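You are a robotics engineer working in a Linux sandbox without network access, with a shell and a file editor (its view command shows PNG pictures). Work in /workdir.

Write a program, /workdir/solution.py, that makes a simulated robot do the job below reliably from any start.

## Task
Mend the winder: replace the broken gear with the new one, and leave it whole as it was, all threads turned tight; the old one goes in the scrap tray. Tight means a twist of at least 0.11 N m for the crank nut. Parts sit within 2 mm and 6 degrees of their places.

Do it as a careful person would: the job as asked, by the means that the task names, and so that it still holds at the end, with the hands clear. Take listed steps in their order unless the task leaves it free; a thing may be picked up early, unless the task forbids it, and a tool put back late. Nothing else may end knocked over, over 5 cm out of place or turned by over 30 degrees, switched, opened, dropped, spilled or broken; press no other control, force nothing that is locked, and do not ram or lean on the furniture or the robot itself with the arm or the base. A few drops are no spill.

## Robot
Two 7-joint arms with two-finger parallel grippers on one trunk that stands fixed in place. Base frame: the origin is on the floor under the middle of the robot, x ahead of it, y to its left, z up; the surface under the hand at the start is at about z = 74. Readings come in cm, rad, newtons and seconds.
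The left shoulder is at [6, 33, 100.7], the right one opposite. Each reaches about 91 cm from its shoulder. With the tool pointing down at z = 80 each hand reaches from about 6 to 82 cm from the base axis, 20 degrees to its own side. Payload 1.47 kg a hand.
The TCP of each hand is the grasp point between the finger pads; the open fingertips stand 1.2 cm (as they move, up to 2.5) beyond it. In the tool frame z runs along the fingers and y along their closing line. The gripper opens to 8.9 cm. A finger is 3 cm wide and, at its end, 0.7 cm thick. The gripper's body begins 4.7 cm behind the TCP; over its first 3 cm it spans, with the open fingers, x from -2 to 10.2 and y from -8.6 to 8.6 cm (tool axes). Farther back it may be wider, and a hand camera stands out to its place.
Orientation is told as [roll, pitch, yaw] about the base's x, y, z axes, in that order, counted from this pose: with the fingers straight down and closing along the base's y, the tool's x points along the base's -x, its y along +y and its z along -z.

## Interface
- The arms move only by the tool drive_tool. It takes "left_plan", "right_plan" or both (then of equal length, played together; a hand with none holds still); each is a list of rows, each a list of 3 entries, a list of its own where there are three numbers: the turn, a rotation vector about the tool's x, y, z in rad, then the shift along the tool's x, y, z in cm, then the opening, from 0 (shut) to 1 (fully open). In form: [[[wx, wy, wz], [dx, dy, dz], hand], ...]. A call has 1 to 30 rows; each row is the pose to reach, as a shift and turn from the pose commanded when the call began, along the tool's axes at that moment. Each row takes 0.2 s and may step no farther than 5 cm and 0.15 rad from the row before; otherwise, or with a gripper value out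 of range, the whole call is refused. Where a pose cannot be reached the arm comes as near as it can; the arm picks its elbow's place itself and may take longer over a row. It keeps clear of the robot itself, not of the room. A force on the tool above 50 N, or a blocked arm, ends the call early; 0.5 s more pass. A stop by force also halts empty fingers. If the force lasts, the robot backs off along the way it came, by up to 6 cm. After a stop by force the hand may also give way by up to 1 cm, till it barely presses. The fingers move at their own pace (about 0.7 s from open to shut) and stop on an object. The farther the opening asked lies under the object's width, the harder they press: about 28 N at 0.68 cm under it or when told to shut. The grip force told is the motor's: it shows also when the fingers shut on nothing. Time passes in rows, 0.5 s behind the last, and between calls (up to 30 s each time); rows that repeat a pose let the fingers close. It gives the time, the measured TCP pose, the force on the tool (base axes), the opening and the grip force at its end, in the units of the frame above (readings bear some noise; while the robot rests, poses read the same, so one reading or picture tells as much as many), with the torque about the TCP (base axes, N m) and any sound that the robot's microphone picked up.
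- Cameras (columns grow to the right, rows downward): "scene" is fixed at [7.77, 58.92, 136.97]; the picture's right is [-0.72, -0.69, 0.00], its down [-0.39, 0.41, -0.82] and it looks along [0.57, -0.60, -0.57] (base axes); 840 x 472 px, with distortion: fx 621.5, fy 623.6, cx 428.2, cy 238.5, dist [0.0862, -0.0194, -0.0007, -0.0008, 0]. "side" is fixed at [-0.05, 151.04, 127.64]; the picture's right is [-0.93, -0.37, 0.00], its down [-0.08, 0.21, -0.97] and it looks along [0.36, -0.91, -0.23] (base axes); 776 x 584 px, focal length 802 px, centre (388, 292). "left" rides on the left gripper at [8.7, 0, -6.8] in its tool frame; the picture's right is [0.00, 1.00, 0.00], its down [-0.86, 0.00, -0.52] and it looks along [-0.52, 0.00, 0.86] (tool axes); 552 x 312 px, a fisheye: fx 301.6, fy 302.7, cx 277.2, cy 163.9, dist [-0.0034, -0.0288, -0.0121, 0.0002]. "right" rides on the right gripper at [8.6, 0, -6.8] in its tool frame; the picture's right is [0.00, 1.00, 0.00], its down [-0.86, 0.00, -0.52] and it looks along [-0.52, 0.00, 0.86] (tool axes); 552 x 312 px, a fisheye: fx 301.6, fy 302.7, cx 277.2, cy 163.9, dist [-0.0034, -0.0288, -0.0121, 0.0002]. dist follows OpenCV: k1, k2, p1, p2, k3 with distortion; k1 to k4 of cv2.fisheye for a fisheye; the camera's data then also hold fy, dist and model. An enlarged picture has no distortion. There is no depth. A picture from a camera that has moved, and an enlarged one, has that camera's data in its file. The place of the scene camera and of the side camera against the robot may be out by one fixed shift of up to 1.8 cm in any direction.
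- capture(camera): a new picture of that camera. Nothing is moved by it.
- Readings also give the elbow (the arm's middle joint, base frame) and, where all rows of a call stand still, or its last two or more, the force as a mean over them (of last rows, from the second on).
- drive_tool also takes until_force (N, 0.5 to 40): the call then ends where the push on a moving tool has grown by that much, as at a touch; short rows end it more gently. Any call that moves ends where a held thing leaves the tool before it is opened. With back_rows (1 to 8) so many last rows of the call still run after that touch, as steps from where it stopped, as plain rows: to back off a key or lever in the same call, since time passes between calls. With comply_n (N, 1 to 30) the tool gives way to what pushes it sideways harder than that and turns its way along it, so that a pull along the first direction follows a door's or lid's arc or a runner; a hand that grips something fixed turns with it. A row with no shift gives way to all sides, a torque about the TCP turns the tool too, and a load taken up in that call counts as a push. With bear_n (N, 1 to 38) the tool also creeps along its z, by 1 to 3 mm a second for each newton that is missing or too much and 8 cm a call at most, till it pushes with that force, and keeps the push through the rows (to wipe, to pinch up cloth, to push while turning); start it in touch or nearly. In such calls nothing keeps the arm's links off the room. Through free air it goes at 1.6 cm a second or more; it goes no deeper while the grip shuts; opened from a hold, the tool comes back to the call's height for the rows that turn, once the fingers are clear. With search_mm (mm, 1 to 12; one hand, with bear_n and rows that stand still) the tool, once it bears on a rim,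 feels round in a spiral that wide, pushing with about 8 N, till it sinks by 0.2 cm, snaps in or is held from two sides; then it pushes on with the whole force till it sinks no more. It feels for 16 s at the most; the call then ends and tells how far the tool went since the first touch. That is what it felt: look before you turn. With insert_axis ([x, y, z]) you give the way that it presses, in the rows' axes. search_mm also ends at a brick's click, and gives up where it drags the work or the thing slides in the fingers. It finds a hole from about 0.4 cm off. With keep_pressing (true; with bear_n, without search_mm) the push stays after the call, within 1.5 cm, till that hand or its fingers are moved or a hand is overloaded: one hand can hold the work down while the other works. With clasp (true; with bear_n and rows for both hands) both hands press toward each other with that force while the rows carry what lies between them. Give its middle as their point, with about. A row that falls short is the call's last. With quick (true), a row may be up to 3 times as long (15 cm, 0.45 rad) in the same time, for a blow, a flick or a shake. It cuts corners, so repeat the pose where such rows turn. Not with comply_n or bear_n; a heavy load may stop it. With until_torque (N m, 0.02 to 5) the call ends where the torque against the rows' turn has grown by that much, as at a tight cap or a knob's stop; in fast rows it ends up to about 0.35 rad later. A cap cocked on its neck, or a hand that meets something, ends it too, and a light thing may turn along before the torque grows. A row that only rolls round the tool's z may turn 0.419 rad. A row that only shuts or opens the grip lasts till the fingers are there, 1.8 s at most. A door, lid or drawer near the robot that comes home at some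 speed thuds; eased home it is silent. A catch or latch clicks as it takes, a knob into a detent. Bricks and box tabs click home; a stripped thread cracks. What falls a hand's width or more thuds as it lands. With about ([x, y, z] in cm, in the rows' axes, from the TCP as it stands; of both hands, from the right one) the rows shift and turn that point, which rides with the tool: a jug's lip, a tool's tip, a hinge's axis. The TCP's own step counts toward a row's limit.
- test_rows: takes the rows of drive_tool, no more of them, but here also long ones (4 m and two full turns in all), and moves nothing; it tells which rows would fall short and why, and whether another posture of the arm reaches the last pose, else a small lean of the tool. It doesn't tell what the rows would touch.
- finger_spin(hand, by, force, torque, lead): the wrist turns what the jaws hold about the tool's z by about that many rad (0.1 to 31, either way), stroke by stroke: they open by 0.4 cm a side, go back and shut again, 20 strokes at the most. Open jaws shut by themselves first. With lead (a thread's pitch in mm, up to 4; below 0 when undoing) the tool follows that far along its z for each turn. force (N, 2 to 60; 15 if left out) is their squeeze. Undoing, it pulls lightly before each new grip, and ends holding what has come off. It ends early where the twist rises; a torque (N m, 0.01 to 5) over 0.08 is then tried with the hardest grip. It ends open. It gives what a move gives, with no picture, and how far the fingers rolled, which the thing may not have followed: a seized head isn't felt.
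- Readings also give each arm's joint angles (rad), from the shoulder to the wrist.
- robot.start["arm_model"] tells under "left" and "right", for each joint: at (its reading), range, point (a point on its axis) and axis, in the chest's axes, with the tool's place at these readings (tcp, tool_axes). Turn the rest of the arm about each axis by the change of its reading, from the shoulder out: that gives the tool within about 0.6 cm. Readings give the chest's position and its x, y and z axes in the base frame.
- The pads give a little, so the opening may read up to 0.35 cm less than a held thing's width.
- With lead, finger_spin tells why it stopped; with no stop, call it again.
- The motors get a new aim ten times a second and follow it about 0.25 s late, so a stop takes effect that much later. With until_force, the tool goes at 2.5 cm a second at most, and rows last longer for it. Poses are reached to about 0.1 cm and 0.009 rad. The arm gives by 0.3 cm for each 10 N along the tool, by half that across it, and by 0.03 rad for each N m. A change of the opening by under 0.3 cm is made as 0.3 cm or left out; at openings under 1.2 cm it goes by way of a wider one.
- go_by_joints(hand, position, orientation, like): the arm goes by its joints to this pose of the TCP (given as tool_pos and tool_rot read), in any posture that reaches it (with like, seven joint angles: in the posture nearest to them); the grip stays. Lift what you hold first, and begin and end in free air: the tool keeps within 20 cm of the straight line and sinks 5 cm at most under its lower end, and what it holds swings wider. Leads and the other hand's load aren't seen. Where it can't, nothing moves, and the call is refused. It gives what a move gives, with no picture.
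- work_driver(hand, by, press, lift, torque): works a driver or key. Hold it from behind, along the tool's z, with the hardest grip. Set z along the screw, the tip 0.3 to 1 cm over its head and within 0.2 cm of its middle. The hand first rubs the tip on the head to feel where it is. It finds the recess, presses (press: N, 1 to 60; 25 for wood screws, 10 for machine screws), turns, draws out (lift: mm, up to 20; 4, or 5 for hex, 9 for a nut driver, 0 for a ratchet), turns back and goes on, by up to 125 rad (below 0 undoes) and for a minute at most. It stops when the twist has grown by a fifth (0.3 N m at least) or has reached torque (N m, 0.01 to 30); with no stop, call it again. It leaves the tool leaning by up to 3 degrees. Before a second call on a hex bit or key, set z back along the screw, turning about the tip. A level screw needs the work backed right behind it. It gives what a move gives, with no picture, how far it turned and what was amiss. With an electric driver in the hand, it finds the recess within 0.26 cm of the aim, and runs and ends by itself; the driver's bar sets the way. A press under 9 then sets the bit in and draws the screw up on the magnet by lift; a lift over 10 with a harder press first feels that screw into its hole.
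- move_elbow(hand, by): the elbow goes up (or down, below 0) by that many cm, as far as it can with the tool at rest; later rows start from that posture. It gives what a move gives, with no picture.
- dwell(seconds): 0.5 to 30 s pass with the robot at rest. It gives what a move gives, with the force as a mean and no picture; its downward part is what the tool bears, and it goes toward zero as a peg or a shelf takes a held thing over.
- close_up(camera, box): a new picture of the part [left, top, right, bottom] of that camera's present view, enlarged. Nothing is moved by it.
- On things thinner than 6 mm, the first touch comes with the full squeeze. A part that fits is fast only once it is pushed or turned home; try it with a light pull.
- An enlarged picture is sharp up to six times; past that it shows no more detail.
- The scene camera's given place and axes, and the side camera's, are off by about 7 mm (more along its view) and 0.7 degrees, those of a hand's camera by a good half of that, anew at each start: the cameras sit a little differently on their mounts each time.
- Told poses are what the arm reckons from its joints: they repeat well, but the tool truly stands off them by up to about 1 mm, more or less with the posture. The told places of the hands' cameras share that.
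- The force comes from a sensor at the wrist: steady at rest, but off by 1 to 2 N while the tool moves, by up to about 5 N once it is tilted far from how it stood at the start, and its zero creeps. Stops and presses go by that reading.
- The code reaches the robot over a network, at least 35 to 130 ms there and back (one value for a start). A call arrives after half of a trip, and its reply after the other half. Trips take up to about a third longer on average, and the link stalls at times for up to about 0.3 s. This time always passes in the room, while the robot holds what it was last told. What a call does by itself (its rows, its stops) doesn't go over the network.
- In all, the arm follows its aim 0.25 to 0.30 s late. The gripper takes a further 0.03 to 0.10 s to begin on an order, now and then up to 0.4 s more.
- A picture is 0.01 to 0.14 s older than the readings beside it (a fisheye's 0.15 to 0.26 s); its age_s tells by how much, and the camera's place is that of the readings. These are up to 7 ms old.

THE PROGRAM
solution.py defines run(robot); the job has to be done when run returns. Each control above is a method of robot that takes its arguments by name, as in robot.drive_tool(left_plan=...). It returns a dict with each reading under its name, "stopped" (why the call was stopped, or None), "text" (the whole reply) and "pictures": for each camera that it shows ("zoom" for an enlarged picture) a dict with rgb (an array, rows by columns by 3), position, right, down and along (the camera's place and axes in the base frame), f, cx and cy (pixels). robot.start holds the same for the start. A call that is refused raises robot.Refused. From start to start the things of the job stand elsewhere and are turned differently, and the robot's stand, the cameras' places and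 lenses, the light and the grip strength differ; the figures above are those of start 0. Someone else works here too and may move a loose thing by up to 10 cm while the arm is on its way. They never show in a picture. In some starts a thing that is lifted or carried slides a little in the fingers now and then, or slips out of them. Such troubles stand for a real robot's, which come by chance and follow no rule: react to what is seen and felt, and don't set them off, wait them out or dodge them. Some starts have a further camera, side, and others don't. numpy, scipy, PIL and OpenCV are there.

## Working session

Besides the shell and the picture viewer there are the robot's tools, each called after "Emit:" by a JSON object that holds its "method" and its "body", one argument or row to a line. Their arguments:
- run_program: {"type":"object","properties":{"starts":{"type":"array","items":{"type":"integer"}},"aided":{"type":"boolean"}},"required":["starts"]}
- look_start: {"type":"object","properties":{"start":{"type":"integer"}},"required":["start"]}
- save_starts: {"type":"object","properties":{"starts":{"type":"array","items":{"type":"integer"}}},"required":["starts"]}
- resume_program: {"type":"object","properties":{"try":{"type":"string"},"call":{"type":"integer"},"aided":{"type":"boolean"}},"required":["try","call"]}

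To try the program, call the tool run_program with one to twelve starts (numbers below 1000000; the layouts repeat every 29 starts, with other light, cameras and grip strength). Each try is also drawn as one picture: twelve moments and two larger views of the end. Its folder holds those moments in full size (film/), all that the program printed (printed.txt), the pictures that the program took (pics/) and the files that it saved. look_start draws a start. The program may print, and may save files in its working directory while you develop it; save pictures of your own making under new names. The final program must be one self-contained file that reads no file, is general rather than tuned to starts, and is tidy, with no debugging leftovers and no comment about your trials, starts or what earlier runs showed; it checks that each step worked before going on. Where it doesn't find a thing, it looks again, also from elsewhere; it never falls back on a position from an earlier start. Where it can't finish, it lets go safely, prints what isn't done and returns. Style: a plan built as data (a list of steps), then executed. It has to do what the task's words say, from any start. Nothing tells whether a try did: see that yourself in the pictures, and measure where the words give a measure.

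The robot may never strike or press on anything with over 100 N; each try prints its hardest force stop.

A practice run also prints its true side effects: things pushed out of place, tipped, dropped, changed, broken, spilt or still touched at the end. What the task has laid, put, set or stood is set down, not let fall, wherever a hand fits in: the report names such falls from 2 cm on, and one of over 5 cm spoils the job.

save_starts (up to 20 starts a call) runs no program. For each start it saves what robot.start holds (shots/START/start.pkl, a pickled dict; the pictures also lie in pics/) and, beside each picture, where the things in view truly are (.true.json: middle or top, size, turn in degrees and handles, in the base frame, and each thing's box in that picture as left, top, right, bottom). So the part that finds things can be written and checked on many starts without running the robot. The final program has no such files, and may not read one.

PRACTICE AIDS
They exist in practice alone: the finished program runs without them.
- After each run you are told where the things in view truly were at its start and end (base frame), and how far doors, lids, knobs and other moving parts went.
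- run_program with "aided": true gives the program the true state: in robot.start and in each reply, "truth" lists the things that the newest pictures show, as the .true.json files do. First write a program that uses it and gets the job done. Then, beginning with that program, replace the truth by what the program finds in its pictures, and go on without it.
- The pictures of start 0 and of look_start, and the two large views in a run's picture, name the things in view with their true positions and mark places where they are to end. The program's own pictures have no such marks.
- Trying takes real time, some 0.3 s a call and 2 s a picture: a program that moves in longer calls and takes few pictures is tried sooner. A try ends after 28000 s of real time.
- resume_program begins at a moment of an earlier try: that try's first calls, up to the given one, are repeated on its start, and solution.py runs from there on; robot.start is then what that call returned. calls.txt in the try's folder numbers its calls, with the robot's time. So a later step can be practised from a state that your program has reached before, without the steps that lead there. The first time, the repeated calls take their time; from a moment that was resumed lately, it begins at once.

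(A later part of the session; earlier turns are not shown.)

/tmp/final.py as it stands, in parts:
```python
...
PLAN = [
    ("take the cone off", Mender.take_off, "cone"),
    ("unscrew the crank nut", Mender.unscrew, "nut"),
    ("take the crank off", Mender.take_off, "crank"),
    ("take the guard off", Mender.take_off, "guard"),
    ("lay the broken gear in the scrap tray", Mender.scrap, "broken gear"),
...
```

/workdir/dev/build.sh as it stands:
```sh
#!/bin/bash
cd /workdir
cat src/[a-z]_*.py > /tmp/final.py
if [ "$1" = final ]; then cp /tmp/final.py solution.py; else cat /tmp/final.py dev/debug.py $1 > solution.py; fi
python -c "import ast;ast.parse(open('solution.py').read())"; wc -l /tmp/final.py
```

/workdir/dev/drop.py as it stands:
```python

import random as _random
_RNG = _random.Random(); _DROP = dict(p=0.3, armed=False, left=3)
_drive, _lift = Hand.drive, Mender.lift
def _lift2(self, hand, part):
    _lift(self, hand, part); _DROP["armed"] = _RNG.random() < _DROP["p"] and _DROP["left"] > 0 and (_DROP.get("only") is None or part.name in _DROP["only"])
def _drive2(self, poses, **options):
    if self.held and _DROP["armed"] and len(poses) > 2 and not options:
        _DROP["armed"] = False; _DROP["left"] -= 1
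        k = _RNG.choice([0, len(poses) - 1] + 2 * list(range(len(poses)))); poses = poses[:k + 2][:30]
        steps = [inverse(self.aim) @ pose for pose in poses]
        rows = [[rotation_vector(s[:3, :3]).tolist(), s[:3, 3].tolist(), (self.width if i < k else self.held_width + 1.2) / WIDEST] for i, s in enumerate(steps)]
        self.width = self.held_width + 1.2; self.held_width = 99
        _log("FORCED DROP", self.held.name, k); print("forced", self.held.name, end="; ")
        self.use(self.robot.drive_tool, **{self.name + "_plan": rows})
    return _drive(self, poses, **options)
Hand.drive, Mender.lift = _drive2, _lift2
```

```bash
cd /workdir; cp -r src bak/src_055; cat src/a_geometry.py src/b_parts.py
```

```text
import collections
import contextlib
import functools
import itertools
import math

import cv2
import numpy as np
from numpy.linalg import inv as inverse
from scipy import fft
from scipy.spatial import ConvexHull
from scipy.spatial.transform import Rotation

TURN = 2 * math.pi
UP = np.array([0.0, 0.0, 1.0])


# ------------------------------------------------------------------ poses (4 x 4, cm)

def pose_of(axes=np.eye(3), position=(0, 0, 0)):
    pose = np.eye(4)
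    pose[:3, :3], pose[:3, 3] = axes, position
    return pose


def rotation(vector):
    return Rotation.from_rotvec(np.array(vector, float)).as_matrix()


def rotation_vector(axes):
    return Rotation.from_matrix(axes).as_rotvec()


def placed(x=0.0, y=0.0, z=0.0, yaw=0.0):
    return pose_of(rotation(UP * yaw), (x, y, z))


def raised(pose, height):
    return placed(z=height) @ pose


def apply(pose, points):
    return np.asarray(points) @ pose[:3, :3].T + pose[:3, 3]


def wrapped(angle, period=TURN):
    return (angle + period / 2) % period - period / 2


def yaw_of(pose):
    return math.atan2(pose[1, 0] - pose[0, 1], pose[0, 0] + pose[1, 1])


def tilt_of(pose):
    return math.acos(np.clip(pose[2, 2], -1, 1))


def levelled(pose):
    return placed(*pose[:3, 3], yaw_of(pose))


def twist(pose, origin):
    """The shift and the turn that lead from origin to pose."""
    return np.concatenate([(pose - origin)[:3, 3], rotation_vector(pose[:3, :3] @ origin[:3, :3].T)])


def distance(a, b):
    return float(np.linalg.norm(a[:3, 3] - b[:3, 3]))


def unit(vectors):
    return vectors / (np.linalg.norm(vectors, axis=-1, keepdims=True) + 1e-12)


def attitudes(limit, step, round_part):
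    """The ways to tilt a thing by up to limit, about a step apart."""
    for tilt in np.linspace(0, limit, 1 + round(limit / step)):
        count = 1 if round_part else max(1, round(TURN * math.sin(tilt) / step))
        for angle in np.arange(count) * TURN / count:
            yield pose_of(rotation([tilt * math.cos(angle), tilt * math.sin(angle), 0]))


# ------------------------------------------------------------------ shapes

def circle(radius, x=0.0, y=0.0, start=0.0, end=TURN, corners=32):
    angles = np.linspace(start, end, corners, endpoint=end - start < TURN)
    return np.column_stack([x + radius * np.cos(angles), y + radius * np.sin(angles)])


def rectangle(x0, x1, half_width, radius=0.0):
    x0, x1, y = x0 + radius, x1 - radius, half_width - radius
    centres = [(x1, y), (x0, y), (x0, -y), (x1, -y)]
    if not radius:
        return np.array(centres)
    return np.vstack([circle(radius, *centre, i * TURN / 4, (i + 1) * TURN / 4, 6)
                      for i, centre in enumerate(centres)])


def square(side):
    return rectangle(-side / 2, side / 2, side / 2)


def toothed(count, flank, phase=0.0):
    """The outline of a wheel; flank lists (radius, half thickness) from a tooth's root to its tip."""
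    tooth = np.array([(r, -w) for r, w in flank] + list(flank[::-1]))
    return np.vstack([tooth @ rotation(UP * (phase + i * TURN / count))[:2, :2].T
                      for i in range(count)])


def at_height(outline, z):
    return np.column_stack([outline, np.full(len(outline), z)])


class Shape:
    """A thing's edges, which pictures show, and its convex solids, which hide and obstruct."""

    def __init__(self, spacing, cell=0.1):
        self.spacing, self.cell = spacing, cell
        self.lines = []
        self.skylines = []
        self.rounds = []
        self.solids = []

    def line(self, corners):
        legs = np.diff(corners, axis=0)
        marks = np.concatenate([[0], np.cumsum(np.linalg.norm(legs, axis=1))])
        count = max(3, round(marks[-1] / self.spacing))
        along = (np.arange(count) + 0.5) * marks[-1] / count
        leg = np.searchsorted(marks, along) - 1
        tangents = unit(legs[leg])
        return corners[leg] + tangents * (along - marks[leg])[:, None], tangents

    def rim(self, outline, *heights):
        for z in heights:
            self.lines.append(self.line(at_height(np.vstack([outline, outline[:1]]), z)))

    def skyline(self, outline, z):
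        """An upper edge that shows only on the far side, against what lies behind it."""
        self.skylines.append(self.line(at_height(np.vstack([outline, outline[:1]]), z)))

    def solid(self, outline, low, high, top=None):
        corners = np.vstack([at_height(outline, low), at_height(outline if top is None else top, high)])
        self.solids.append((corners, np.unique(ConvexHull(corners).equations.round(5), axis=0)))

    def block(self, outline, low, high):
        self.solid(outline, low, high)
        self.rim(outline, low, high)
        if len(outline) == 4:
            self.lines += [self.line(np.array([[*xy, low], [*xy, high]])) for xy in outline]

    def round(self, radius, low, high, x=0.0, y=0.0, top=None):
        top = top or radius
        self.solid(circle(radius, x, y, corners=16), low, high, circle(top, x, y, corners=16))
        self.rounds.append((x, y, radius, low, top, high))

    def edges(self, eye):
        """Points on the edges and on the round parts' outlines as seen from eye, with their tangents."""
        lines = list(self.lines)
        for points, tangents in self.skylines:
            far = np.sum(np.cross(tangents, UP) * (eye - points), axis=1) < 0
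            lines.append((points[far], tangents[far]))
        for x, y, radius, low, top, high in self.rounds:
            towards = math.atan2(eye[1] - y, eye[0] - x)
            ratio = (radius + (top - radius) * (eye[2] - low) / (high - low)) / math.hypot(eye[0] - x, eye[1] - y, 1e-6)
            if abs(ratio) < 0.9:
                for angle in (towards - math.acos(ratio), towards + math.acos(ratio)):
                    c, s = math.cos(angle), math.sin(angle)
                    lines.append(self.line(np.array([[x + radius * c, y + radius * s, low],
                                                     [x + top * c, y + top * s, high]])))
        return np.vstack([p for p, _ in lines]), np.vstack([t for _, t in lines])

    def hides(self, points, eye, margin):
        """Which points lie behind or inside a solid grown by margin (all in the shape's own frame)."""
        hidden = np.zeros(len(points), bool)
        for _, planes in self.solids:
            start = points @ planes[:, :3].T + planes[:, 3] - margin
            slope = (eye - points) @ planes[:, :3].T
            crossing = -start / np.where(np.abs(slope) < 1e-9, 1e-9, slope)
            enter = np.where(slope < 0, crossing, 0).max(axis=1)
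            leave = np.where(slope < 0, 1, crossing).min(axis=1)
            hidden |= np.maximum(enter, 0) < np.minimum(leave, 1)
        return hidden

    def cores(self):
        """Points well inside the solids."""
        return np.vstack([0.7 * corners + 0.3 * corners.mean(axis=0) for corners, _ in self.solids])

    def cloud(self):
        """Points spread over the solids, to test them against obstacles."""
        points = []
        for corners, planes in self.solids:
            ticks = [np.linspace(a, b, 1 + math.ceil((b - a) / 1.2)) for a, b in zip(corners.min(0), corners.max(0))]
            lattice = np.stack(np.meshgrid(*ticks), axis=-1).reshape(-1, 3)
            points += [corners, lattice[np.all(lattice @ planes[:, :3].T + planes[:, 3] < 1e-3, axis=1)]]
        return np.vstack(points)


# ------------------------------------------------------------------ the parts, each with its foot at z = 0

PINS = [(3.8, 3.8), (3.8, -3.8), (-11.38, 3.3), (-11.38, -3.3)]
IDLER_X, PINION_X = -6.04, -9.58


def base_shape():
    shape = Shape(0.2, 0.4)
    shape.solid(rectangle(-13.75, 5.4, 5.4, 1.2), 0, 1.65)
    shape.rim(rectangle(-13.75, 5.4, 5.4, 1.2), 1.65)
    for x, y in PINS:
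        shape.solid(circle(0.5, x, y, corners=8), 1.8, 3.05)
        shape.solid(circle(0.3, x, y, corners=8), 3.05, 3.75)
        shape.rim(circle(0.5, x, y), 3.05)
        shape.rim(circle(0.2, x, y), 3.75)
    shape.rim(circle(0.9), 1.86)
    shape.solid(circle(0.39, corners=12), 1.9, 5.3)
    shape.rim(circle(0.4), 5.3)
    shape.round(0.3, 5.3, 6.4)
    shape.rim(circle(0.2), 6.5)
    shape.rim(circle(0.38, IDLER_X), 2.9)
    shape.rim(circle(0.37, PINION_X), 5.15)
    shape.solid(rectangle(-15.0, -14.5, 0.2), 3.0, 9.0)
    shape.solid(rectangle(-15.0, -14.5, 0.8), 9.0, 10.6)
    return shape


def blurred_gear_shape():
    shape = Shape(0.3, 0.4)
    shape.round(4.05, 0, 1.0)
    shape.rim(circle(4.05), 0)
    shape.skyline(circle(4.0), 1.0)
    shape.round(1.0, 1.0, 3.2)
    return shape


def gear_shape():
    shape = Shape(0.13, 0.065)
    shape.rim(toothed(32, [(3.68, 0.21), (4.0, 0.15), (4.24, 0.06)]), 1.0)
    shape.solid(circle(3.7), 0, 1.0)
    shape.round(1.09, 1.0, 1.88)
    shape.rim(circle(1.09), 1.88)
    shape.block(square(1.4), 1.9, 3.26)
    shape.rim(circle(0.43), 3.28)
    return shape


def idler_shape():
    shape = Shape(0.13)
    shape.rim(toothed(16, [(1.68, 0.21), (2.0, 0.15), (2.24, 0.06)], TURN / 32), 1.0)
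    shape.solid(circle(1.7), 0, 1.0)
    return shape


def pinion_shape():
    shape = Shape(0.1)
    shape.rim(toothed(12, [(1.18, 0.21), (1.5, 0.15), (1.74, 0.06)]), 1.0)
    shape.solid(circle(1.2), 0, 1.0)
    shape.round(1.09, 1.0, 1.88)
    shape.rim(circle(1.09), 1.88)
    shape.block(square(1.4), 1.9, 3.26)
    shape.rim(circle(0.43), 3.28)
    return shape


def guard_shape():
    shape = Shape(0.2, 0.25)
    outline = rectangle(-12.38, 4.8, 4.8, 1.0)
    shape.solid(outline, 0, 0.3)
    shape.rim(outline, 0)
    shape.skyline(outline, 0.3)
    shape.solid(rectangle(-5.29, -4.29, 2.0), 0.3, 1.8)
    shape.rim(rectangle(-5.29, -4.29, 2.0), 1.75)
    for x, y in PINS:
        shape.rim(circle(0.4, x, y), 0.3)
    for x in (0, PINION_X):
        shape.rim(circle(1.2, x), 0.3)
    return shape


def crank_shape():
    shape = Shape(0.1)
    neck = math.asin(0.9 / 1.4)
    outline = np.vstack([circle(1.4, 0, 0, neck, TURN - neck), circle(0.9, 3.9, 0, -TURN / 4, TURN / 4, 12)])
    shape.rim(outline, 0.07, 1.14)
    shape.rim(square(1.46), 0.05, 1.15)
    shape.round(1.4, 0.06, 1.14)
    shape.round(0.9, 0.06, 1.14, 3.9)
    shape.solid(rectangle(0, 3.9, 0.9), 0.06, 1.14)
    shape.round(0.75, 1.6, 3.7, 3.9)
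    shape.round(0.75, 3.7, 4.2, 3.9, top=0.45)
    shape.skyline(circle(0.45, 3.9), 4.2)
    return shape


def nut_shape():
    shape = Shape(0.06, 0.07)
    shape.round(1.08, 0.38, 1.3)
    shape.solid(circle(0.7, corners=12), 0, 1.4)
    shape.solid(circle(1.03, corners=16), 1.3, 1.4)
    shape.rim(circle(1.08), 0.38)
    shape.rim(circle(1.03), 1.4)
    shape.rim(circle(0.33), *3 * (0, 1.4))  # counted thrice: the bore tells best which way up it lies
    shape.rim(circle(0.42), 0)
    shape.rim(circle(0.71), 0, 0.37)
    return shape


def cone_shape():
    shape = Shape(0.18, 0.14)
    shape.round(2.1, 0, 1.7)
    shape.rim(circle(2.1), 0)
    shape.solid(circle(3.6, corners=24), 1.7, 1.9)
    shape.rim(circle(3.61, corners=48), 1.68)
    shape.skyline(circle(3.61, corners=48), 1.9)
    shape.round(2.1, 1.9, 9.1, top=1.5)
    shape.rim(circle(2.1), 1.9)
    shape.rim(circle(1.5), 9.1)
    shape.solid(circle(1.5, corners=16), 9.1, 9.5, circle(1.2, corners=16))
    shape.rim(circle(1.2), 9.5)
    return shape


def tray_shape():
    shape = Shape(0.3, 0.25)
    shape.skyline(rectangle(-5.8, 5.8, 5.6, 1.0), 1.9)
    shape.rim(rectangle(-5.5, 5.5, 5.3, 0.8), 1.95)
    shape.rim(rectangle(-5.75, 5.75, 5.55, 1.0), 0.1)
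    shape.solid(rectangle(-5.75, 5.75, 5.55, 1.0), 0, 0.4)
    for side in (-1, 1):
        shape.solid(rectangle(-0.1, 0.1, 5.3) + (side * 5.65, 0), 0, 1.9)
        shape.solid(rectangle(-5.5, 5.5, 0.1) + (0, side * 5.45), 0, 1.9)
    return shape


def board_shape():
    shape = Shape(0.8, 0.7)
    shape.solid(rectangle(-33, 33, 12), 0, 0.8)
    shape.rim(rectangle(-33, 33, 12), 0)
    shape.skyline(rectangle(-33, 33, 12), 0.8)
    return shape


def tip_length(opening):
    """How far the fingertips stand beyond the TCP."""
    return float(np.interp(opening, [0, 1.2, 2.2, 4, 6, 7.5, 8.9], [2.41, 2.5, 2.52, 2.41, 2.13, 1.75, 1.24]))


@functools.lru_cache
def finger_shape(opening):
    """Both fingers, in the tool's frame."""
    shape, tip = Shape(1.0), tip_length(opening)
    for side in (-1, 1):
        for half_width, inner, outer, back, front in [(1.5, 0, 0.72, -5.0, 0), (1.2, 0.6, 1.3, -6.0, -1.4),
                                                      (1.4, 0.6, 2.2, -8.0, -3.9)]:
            outline = rectangle(-half_width, half_width, (outer - inner) / 2)
            shape.solid(outline + (0, side * (opening + inner + outer) / 2), tip + back, tip + front)
    return shape


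@functools.lru_cache
def palm_shape(opening):
    """The fingers' links, the gripper's body, the camera and the wrist, in the tool's frame."""
    shape, outer = Shape(1.0), min(opening / 2 + 5, 8.6)
    for side in (-1, 1):
        link = rectangle(-0.8, 0.8, 1.5) + (0, side * (outer - 1.5))
        knuckle = square(1.6) + (0, side * (opening / 2 + 1.5))
        shape.solid(link, -4.7, -2.5, knuckle)
        shape.solid(link, -9.0, -4.7)
    shape.solid(rectangle(-3.8, 3.8, 5.2), -14.0, -4.7, rectangle(-2.2, 2.2, 5.2))
    shape.solid(rectangle(-5.8, -2.8, 1.9), -12.5, -6.8)
    shape.solid(rectangle(6.6, 11.0, 1.8), -11.0, -4.7)
    shape.solid(circle(5.6, corners=12), -23.0, -14.0)
    shape.solid(circle(12.5, corners=16), -23.5, -23.0)
    return shape
```

```bash
cd /workdir; sed -n 1,164p src/c_vision.py; sed -n 214,260p src/c_vision.py; sed -n 108,200p src/e_bench.py
```

```text
# ------------------------------------------------------------------ pictures, fitting and searching

HUES = {
    "red": lambda r, g, b: r > 1.9 * g,
    "yellow": lambda r, g, b: (g > 1.7 * b) & (r < 1.7 * g),
    "pale": lambda r, g, b: (g > 80) & (g > 0.88 * b) & (g < 1.55 * b) & (r < 1.3 * g),
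    "any": lambda r, g, b: r > 0,
}
MOUNT_SIGMA = (0.2, 0.2, 0.2, 0.002, 0.002, 0.002)


class Body:
    """A shape at a pose. Its riders move with it. Sigma tells how far a fit may move it along and
    about the given axes; score is the share of its visible edges that the last fit found, but at
    most twice their share in any one picture."""

    def __init__(self, shape, pose=np.eye(4), sigma=None, axes=np.eye(3), riders=()):
        self.shape, self.pose = shape, pose.copy()
        self.sigma, self.axes = sigma, axes
        self.riders = list(riders)
        self.score = self.seen = 0.0

    @property
    def evidence(self):
        """How many more of its edge points were found than chance would give."""
        return self.seen * (self.score - 0.3)

    def members(self):
        return [self, *self.riders]

    def corners(self):
        return np.vstack([apply(body.pose, corners) for body in self.members() for corners, _ in body.shape.solids])

    def middle(self):
        corners = self.corners()
        return (corners.min(axis=0) + corners.max(axis=0)) / 2

    def move_to(self, pose):
        change = pose @ inverse(self.pose)
        for member in self.members():
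            member.pose = change @ member.pose

    def trial(self, pose, sigma=None, axes=np.eye(3)):
        """A copy of it at another pose."""
        copy = Body(self.shape, self.pose, sigma, axes, [Body(rider.shape, rider.pose) for rider in self.riders])
        copy.move_to(pose)
        return copy

    def holds(self, points, margin=0.0):
        """Which points lie inside it."""
        return self.hides(points, points, margin)

    def hides(self, points, eye, margin=-0.02):
        hidden = np.zeros(len(points), bool)
        for member in self.members():
            into = inverse(member.pose)
            hidden |= member.shape.hides(apply(into, points), apply(into, eye), margin)
        return hidden

    def edges(self, eye):
        """The edge points that it does not hide from eye itself, and their tangents."""
        points, tangents = [], []
        for member in self.members():
            own_points, own_tangents = member.shape.edges(apply(inverse(member.pose), eye))
            points.append(apply(member.pose, own_points))
            tangents.append(own_tangents @ member.pose[:3, :3].T)
        points, tangents = np.vstack(points), np.vstack(tangents)
        shown = ~self.hides(points, eye)
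        return points[shown], tangents[shown]


class View:
    """One picture of a hand's camera. The mount is the camera's true place within its told one."""

    def __init__(self, picture, told, mount, fingers):
        self.rgb = np.asarray(picture["rgb"])
        self.tones = cv2.GaussianBlur(np.sqrt(self.rgb.astype(np.float32) / 255 + 0.02), (0, 0), 0.8)
        self.grain = max(float(np.median(np.linalg.norm(np.diff(self.tones, axis=1), axis=2))), 0.0012)
        self.focal = np.array([picture["f"], picture.get("fy", picture["f"])])
        self.centre = np.array([picture["cx"], picture["cy"]]) - 0.5
        self.fisheye = picture["dist"] if picture.get("model") == "fisheye" else None
        self.told, self.mount, self.fingers = told, mount, fingers
        covered = np.zeros(self.rgb.shape[:2], np.uint8)
        for corners, _ in fingers.shape.solids:
            cv2.fillConvexPoly(covered, cv2.convexHull(self.project(apply(fingers.pose, corners)).astype(np.int32)), 1)
        self.open = cv2.erode(1 - covered, np.ones((7, 7)), borderValue=0).astype(np.float32)

    @property
    def pose(self):
        return self.told @ self.mount

    @property
    def eye(self):
        return self.pose[:3, 3]

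    def project(self, points):
        local = apply(inverse(self.pose), points)
        if self.fisheye is None:
            plane = np.clip(local[..., :2] / np.maximum(local[..., 2:], 1e-3), -8, 8)
        else:
            radius = np.linalg.norm(local[..., :2], axis=-1, keepdims=True) + 1e-9
            angle = np.minimum(np.arctan2(radius, local[..., 2:]), 1.35)
            bend = 1 + sum(k * angle ** (2 * i + 2) for i, k in enumerate(self.fisheye))
            plane = local[..., :2] / radius * angle * bend
        return plane * self.focal + self.centre

    def sample(self, image, pixels):
        return cv2.remap(image, pixels.astype(np.float32), None, cv2.INTER_LINEAR, borderMode=cv2.BORDER_REPLICATE)

    def shows(self, points, others=()):
        pixels = self.project(points)
        shown = np.all((pixels > 4) & (pixels < np.array(self.rgb.shape[1::-1]) - 5), axis=1)
        for body, margin in [(self.fingers, 0.06)] + [(body, 0.0) for body in others]:
            shown[shown] = ~body.hides(points[shown], self.eye, margin)
        return shown

    def share(self, hue, points):
        """The share of the points (along the last axis but one) at which the picture has that hue."""
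        pixels = self.project(points).reshape(-1, points.shape[-2], 2).astype(np.float32)
        colours = cv2.remap(cv2.blur(self.rgb, (3, 3)), pixels, None, cv2.INTER_LINEAR)
        return HUES[hue](*np.moveaxis(colours + 8.0, -1, 0)).mean(axis=-1).reshape(points.shape[:-2])

    def from_above(self, grid, z, cell):
        """The picture laid onto the level plane z, and which of the grid's cells it covers."""
        pixels = self.project(np.dstack([grid, np.full(grid.shape[:2], z)]))
        shrink = cell * self.focal[0] / max(self.eye[2] - z, 5.0)
        tones = cv2.GaussianBlur(self.tones, (0, 0), max(0.3 * shrink, 0.1))
        return self.sample(tones, pixels), self.sample(self.open, pixels) > 0.99

    def darkness(self, grid, z, size):
        """For each cell of a level grid, the share of the square about it that is darker than most of the picture."""
        cell = grid[0, 1, 0] - grid[0, 0, 0]
        tones, covered = self.from_above(grid, z, cell)
        dark = covered & (tones.mean(axis=2) < 0.8 * np.median(self.tones))
        return cv2.blur(dark.astype(np.float32), (round(size / cell),) * 2)

    def match(self, points, tangents, reach):
        """For each edge point: the offset (cm) to the picture's best edge within reach across it, the
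        way that offset runs in space, how clear that edge is, and the pixels to a cm."""
        pixels = self.project(points)
        jacobian = np.stack([self.project(points + 0.01 * axis) - pixels for axis in np.eye(3)], axis=2) / 0.01
        along = unit(np.einsum("nij,nj->ni", jacobian, tangents))
        across = along[:, ::-1] * (1, -1)
        gradient = np.einsum("ni,nij->nj", across, jacobian)
        scale = np.linalg.norm(gradient, axis=1) + 1e-6
        span = int(reach * np.median(scale)) + 4
        steps = np.arange(-span, span + 1)
        line = pixels[:, None] + steps[None, :, None] * across[:, None]
        side = along[:, None] * np.clip(scale * 0.04, 1, 2.5)[:, None, None]
        before, middle, after = (self.sample(self.tones, line + k * side) for k in (-1, 0, 1))
        profile = (before + middle + after) / 3
        strength = np.linalg.norm(profile[:, 2:] - profile[:, :-2], axis=2) / 2
        skew = np.linalg.norm(after - before, axis=2)[:, 2:-2] / (2 * np.linalg.norm(side, axis=2) + 1e-6)
        low, peak, high = strength[:, :-2], strength[:, 1:-1], strength[:, 2:]
        offsets = steps[2:-2] + np.clip((high - low) / (2 * np.maximum(2 * peak - low - high, 1e-9)), -0.5, 0.5)
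        clear = peak ** 2 / (peak ** 2 + (2.5 * self.grain) ** 2 + 4 * skew ** 2) * (peak >= low) * (peak > high)
        width = np.maximum(reach * scale, 1.5)[:, None]
        merit = clear * (peak / (peak.max(axis=1, keepdims=True) + 1e-9)) ** 0.3 * np.exp(-2 * (offsets / width) ** 2)
        best = (np.arange(len(points)), merit.argmax(axis=1))
        return offsets[best] / scale, unit(gradient), clear[best], scale




def search(body, views, span, period=TURN, count=4, allowed=None, coarseness=1):
    """The poses at which the body's edges best match the pictures, when it is shifted level by up to
    span and turned about the vertical within period; each with its merit, the best first."""
    middle, cell = body.middle(), min(body.shape.cell * coarseness, max(body.shape.cell, 0.45))
    radius = np.linalg.norm((body.corners() - middle)[:, :2], axis=1).max()
    size = fft.next_fast_len(int(2 * (span + radius + 1) / cell))
    ticks = (np.arange(size) - size // 2) * cell
    grid = np.dstack(np.meshgrid(ticks + middle[0], ticks + middle[1]))
    yaws = np.arange(0, period, 1.6 * cell / radius) if period else [0.0]
    turns = [placed(*middle) @ placed(yaw=yaw) @ placed(*-middle) for yaw in yaws]
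    fields, merits = {}, []
    for turn in turns:
        turned, spectrum, votes = body.trial(turn @ body.pose), 0, 0
        for view in views:
            points, tangents = turned.edges(view.eye)
            levels = np.round((points[:, 2] - middle[2]) / 2)
            heights = middle[2] + 2 * levels
            here, ahead = (view.eye + (p - view.eye) * ((heights - view.eye[2]) / (p[:, 2] - view.eye[2]))[:, None]
                           for p in (points, points + 0.01 * tangents))
            direction = np.exp(2j * np.arctan2((ahead - here)[:, 1], (ahead - here)[:, 0]))
            column, row = np.round((here - middle)[:, :2] / cell).astype(int).T % size
            for level in np.unique(levels):
                if (view, level) not in fields:
                    fields[view, level] = fft.fft2(edge_directions(view, grid, middle[2] + 2 * level, cell))
                template, chosen = np.zeros((size, size), np.complex64), levels == level
                template[row[chosen], column[chosen]] = direction[chosen]
                spectrum = spectrum + fields[view, level] * np.conj(fft.fft2(template))
                votes += np.count_nonzero(template)
        merits.append(fft.ifft2(spectrum).real / votes)
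    merits = np.array(merits) * (np.abs(grid - middle[:2]).max(axis=2) <= span)
    if allowed:
        merits *= allowed(grid)
    found = []
    for _ in range(count):
        k, row, column = np.unravel_index(merits.argmax(), merits.shape)
        found.append((float(merits[k, row, column]), placed(ticks[column], ticks[row]) @ turns[k] @ body.pose))
        alike = np.abs(wrapped(np.array(yaws) - yaws[k], period or TURN)) < 0.15
        merits[np.ix_(alike, np.abs(ticks - ticks[row]) < 5 * cell, np.abs(ticks - ticks[column]) < 5 * cell)] = 0
    return found

    def others(self, *parts):
        """The found things but these, each standing for itself alone."""
        left_out = [member for part in parts if part for member in part.members()]
        return [Body(part.shape, part.pose) for part in self.parts.values() if part.found and part not in left_out]

    def terrain(self, *without):
        return Terrain(self.board, self.others(*without))

    def from_board(self, points):
        """How far the points lie from the board's middle, along it and away from the robot."""
        return np.moveaxis((points[..., :2] - self.board.pose[:2, 3]) @ self.board.pose[:2, :2], -1, 0)

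    def on_board(self, points, margin=0.0):
        x, y = np.abs(self.from_board(points))
        return (x < 33 - margin) & (y < 12 - margin)

    def on_table(self, points):
        """Which points lie over the stretch of table about the board, in front of the leaflet."""
        x, y = self.from_board(points)
        return (np.abs(x) < 50) & (y > -41) & (y < 17)

    def in_tray(self, part):
        x, y, _ = apply(inverse(self.tray.pose), part.pose[:3, 3])
        return self.tray.found and part is not self.tray and max(abs(x), abs(y)) < 5.5

    def resting(self, part, pose):
        """That pose laid flat on the tray, the board or the table, whichever lies under its middle."""
        flat = part.trial(levelled(pose))
        middle = flat.middle()
        level = self.board.pose[2, 3] + 0.8 * self.on_board(middle)
        if part is not self.tray and self.in_tray(flat):
            level = self.tray.pose[2, 3] + 0.4
        return placed(*pose[:2, 3], level, yaw_of(pose))

    def has_room(self, part, pose):
        """Whether the part could be about at that pose without lying in the table or in another thing."""
        cores = apply(pose, part.shape.cores)
        inside = sum(other.holds(cores) for other in self.others(part)) > 0
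        return np.mean(inside) < 0.25 and cores[:, 2].min() > self.board.pose[2, 3] - 2 and self.on_table(cores).any()

    def seats(self, part):
        """The poses in which the part sits on the winder, its first one first."""
        seat = self.base.pose @ part.seat
        wheel = {"new gear": "idler", "crank": "new gear", "cone": "pinion"}.get(part.name)
        if wheel:
            turn = yaw_of(inverse(self.base.pose) @ self.parts[wheel].pose)
            turn, period = (-turn / 2, TURN / 32) if wheel == "idler" else (turn, TURN / 4)
            seat = seat @ placed(yaw=wrapped(turn - yaw_of(part.seat), period))
        ways = {"new gear": 4, "cone": 4, "nut": 12}.get(part.name, 1)
        return [seat @ placed(yaw=way * TURN / ways) for way in range(ways)]

    def off_seat(self, part):
        """How far the part lies from its seat: sideways, upwards, and by its tilt."""
        relative = inverse(self.base.pose @ part.seat) @ part.pose
        return math.hypot(*relative[:2, 3]), relative[2, 3], tilt_of(relative)

    def is_seated(self, part):
        shifts = apply(inverse(self.base.pose @ part.seat) @ part.pose, part.shape.cloud) - part.shape.cloud
        return self.off_seat(part)[0] < 0.4 and np.abs(shifts[:, 2]).max() < 0.55

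    def spots(self, part):
        """Free places to lay the part down, first those that are near and not behind anything tall."""
        guard, table = self.parts["guard"], self.board.pose[2, 3]
        kept_free = itertools.islice(self.spots(guard), 1) if part is not guard and guard in self.base.riders else []
        terrain = Terrain(self.board, self.others(part) + [Body(guard.shape, pose) for pose in kept_free])
        outline = Body(part.shape).corners()
        middle = placed(*-(outline.min(axis=0) + outline.max(axis=0))[:2] / 2)
        yaws = [yaw_of(part.pose)] + [yaw_of(self.board.pose) + k * TURN / 4 for k in range(4) if part.period == TURN]
        tall = [other for other in self.parts.values() if other.found and other is not part
                and other not in self.base.members() and "cone" in (part.name, other.name)]
        home, options = part.trial(self.base.pose @ part.seat).middle(), []
        for place in apply(self.board.pose, [(x, y, 0) for x in range(-32, 33, 2) for y in range(-22, 11, 2)]):
            if all(np.linalg.norm((other.middle() - place)[:2]) > 15 for other in tall):
                hurdle = terrain.height(np.linspace(home, place, 20), np.ptp(outline[:, 1]) / 2 + 1).max() - table
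                away = np.linalg.norm((place - self.base.middle())[:2])
                cost = away + 12 * (not self.on_board(place)) + 3 * max(hurdle, 8)
                options += [(cost + 2 * abs(wrapped(yaw - yaws[0])), placed(*place, yaw) @ middle) for yaw in yaws]
        for _, pose in sorted(options, key=lambda option: option[0]):
            points = apply(pose, part.shape.cloud)
            lift = 0.8 * self.on_board(points, -2.0 if part is guard else 0.5).all()
            if (terrain.height(points, 1.2).max() < table + lift + 0.1
                    and terrain.height(points, 2.8).max() < table + 0.9 and self.from_board(points)[1].min() > -27):
                yield raised(pose, lift)
```

```bash
cd /workdir; python - <<'E'
s=open('src/a_geometry.py').read()
if not s.startswith('"""'):
    open('src/a_geometry.py','w').write('''"""Mends the winder: takes it apart, scraps the broken gear, fits the new one and puts it together again.

Things are found by fitting models of their edges to the pictures of the hands' cameras. PLAN, at the end,
lists the steps; each is repeated till a new look shows that it is done.
"""
'''+s)
E
dev/build.sh dev/drop.py
```

```text
1860 /tmp/final.py
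```

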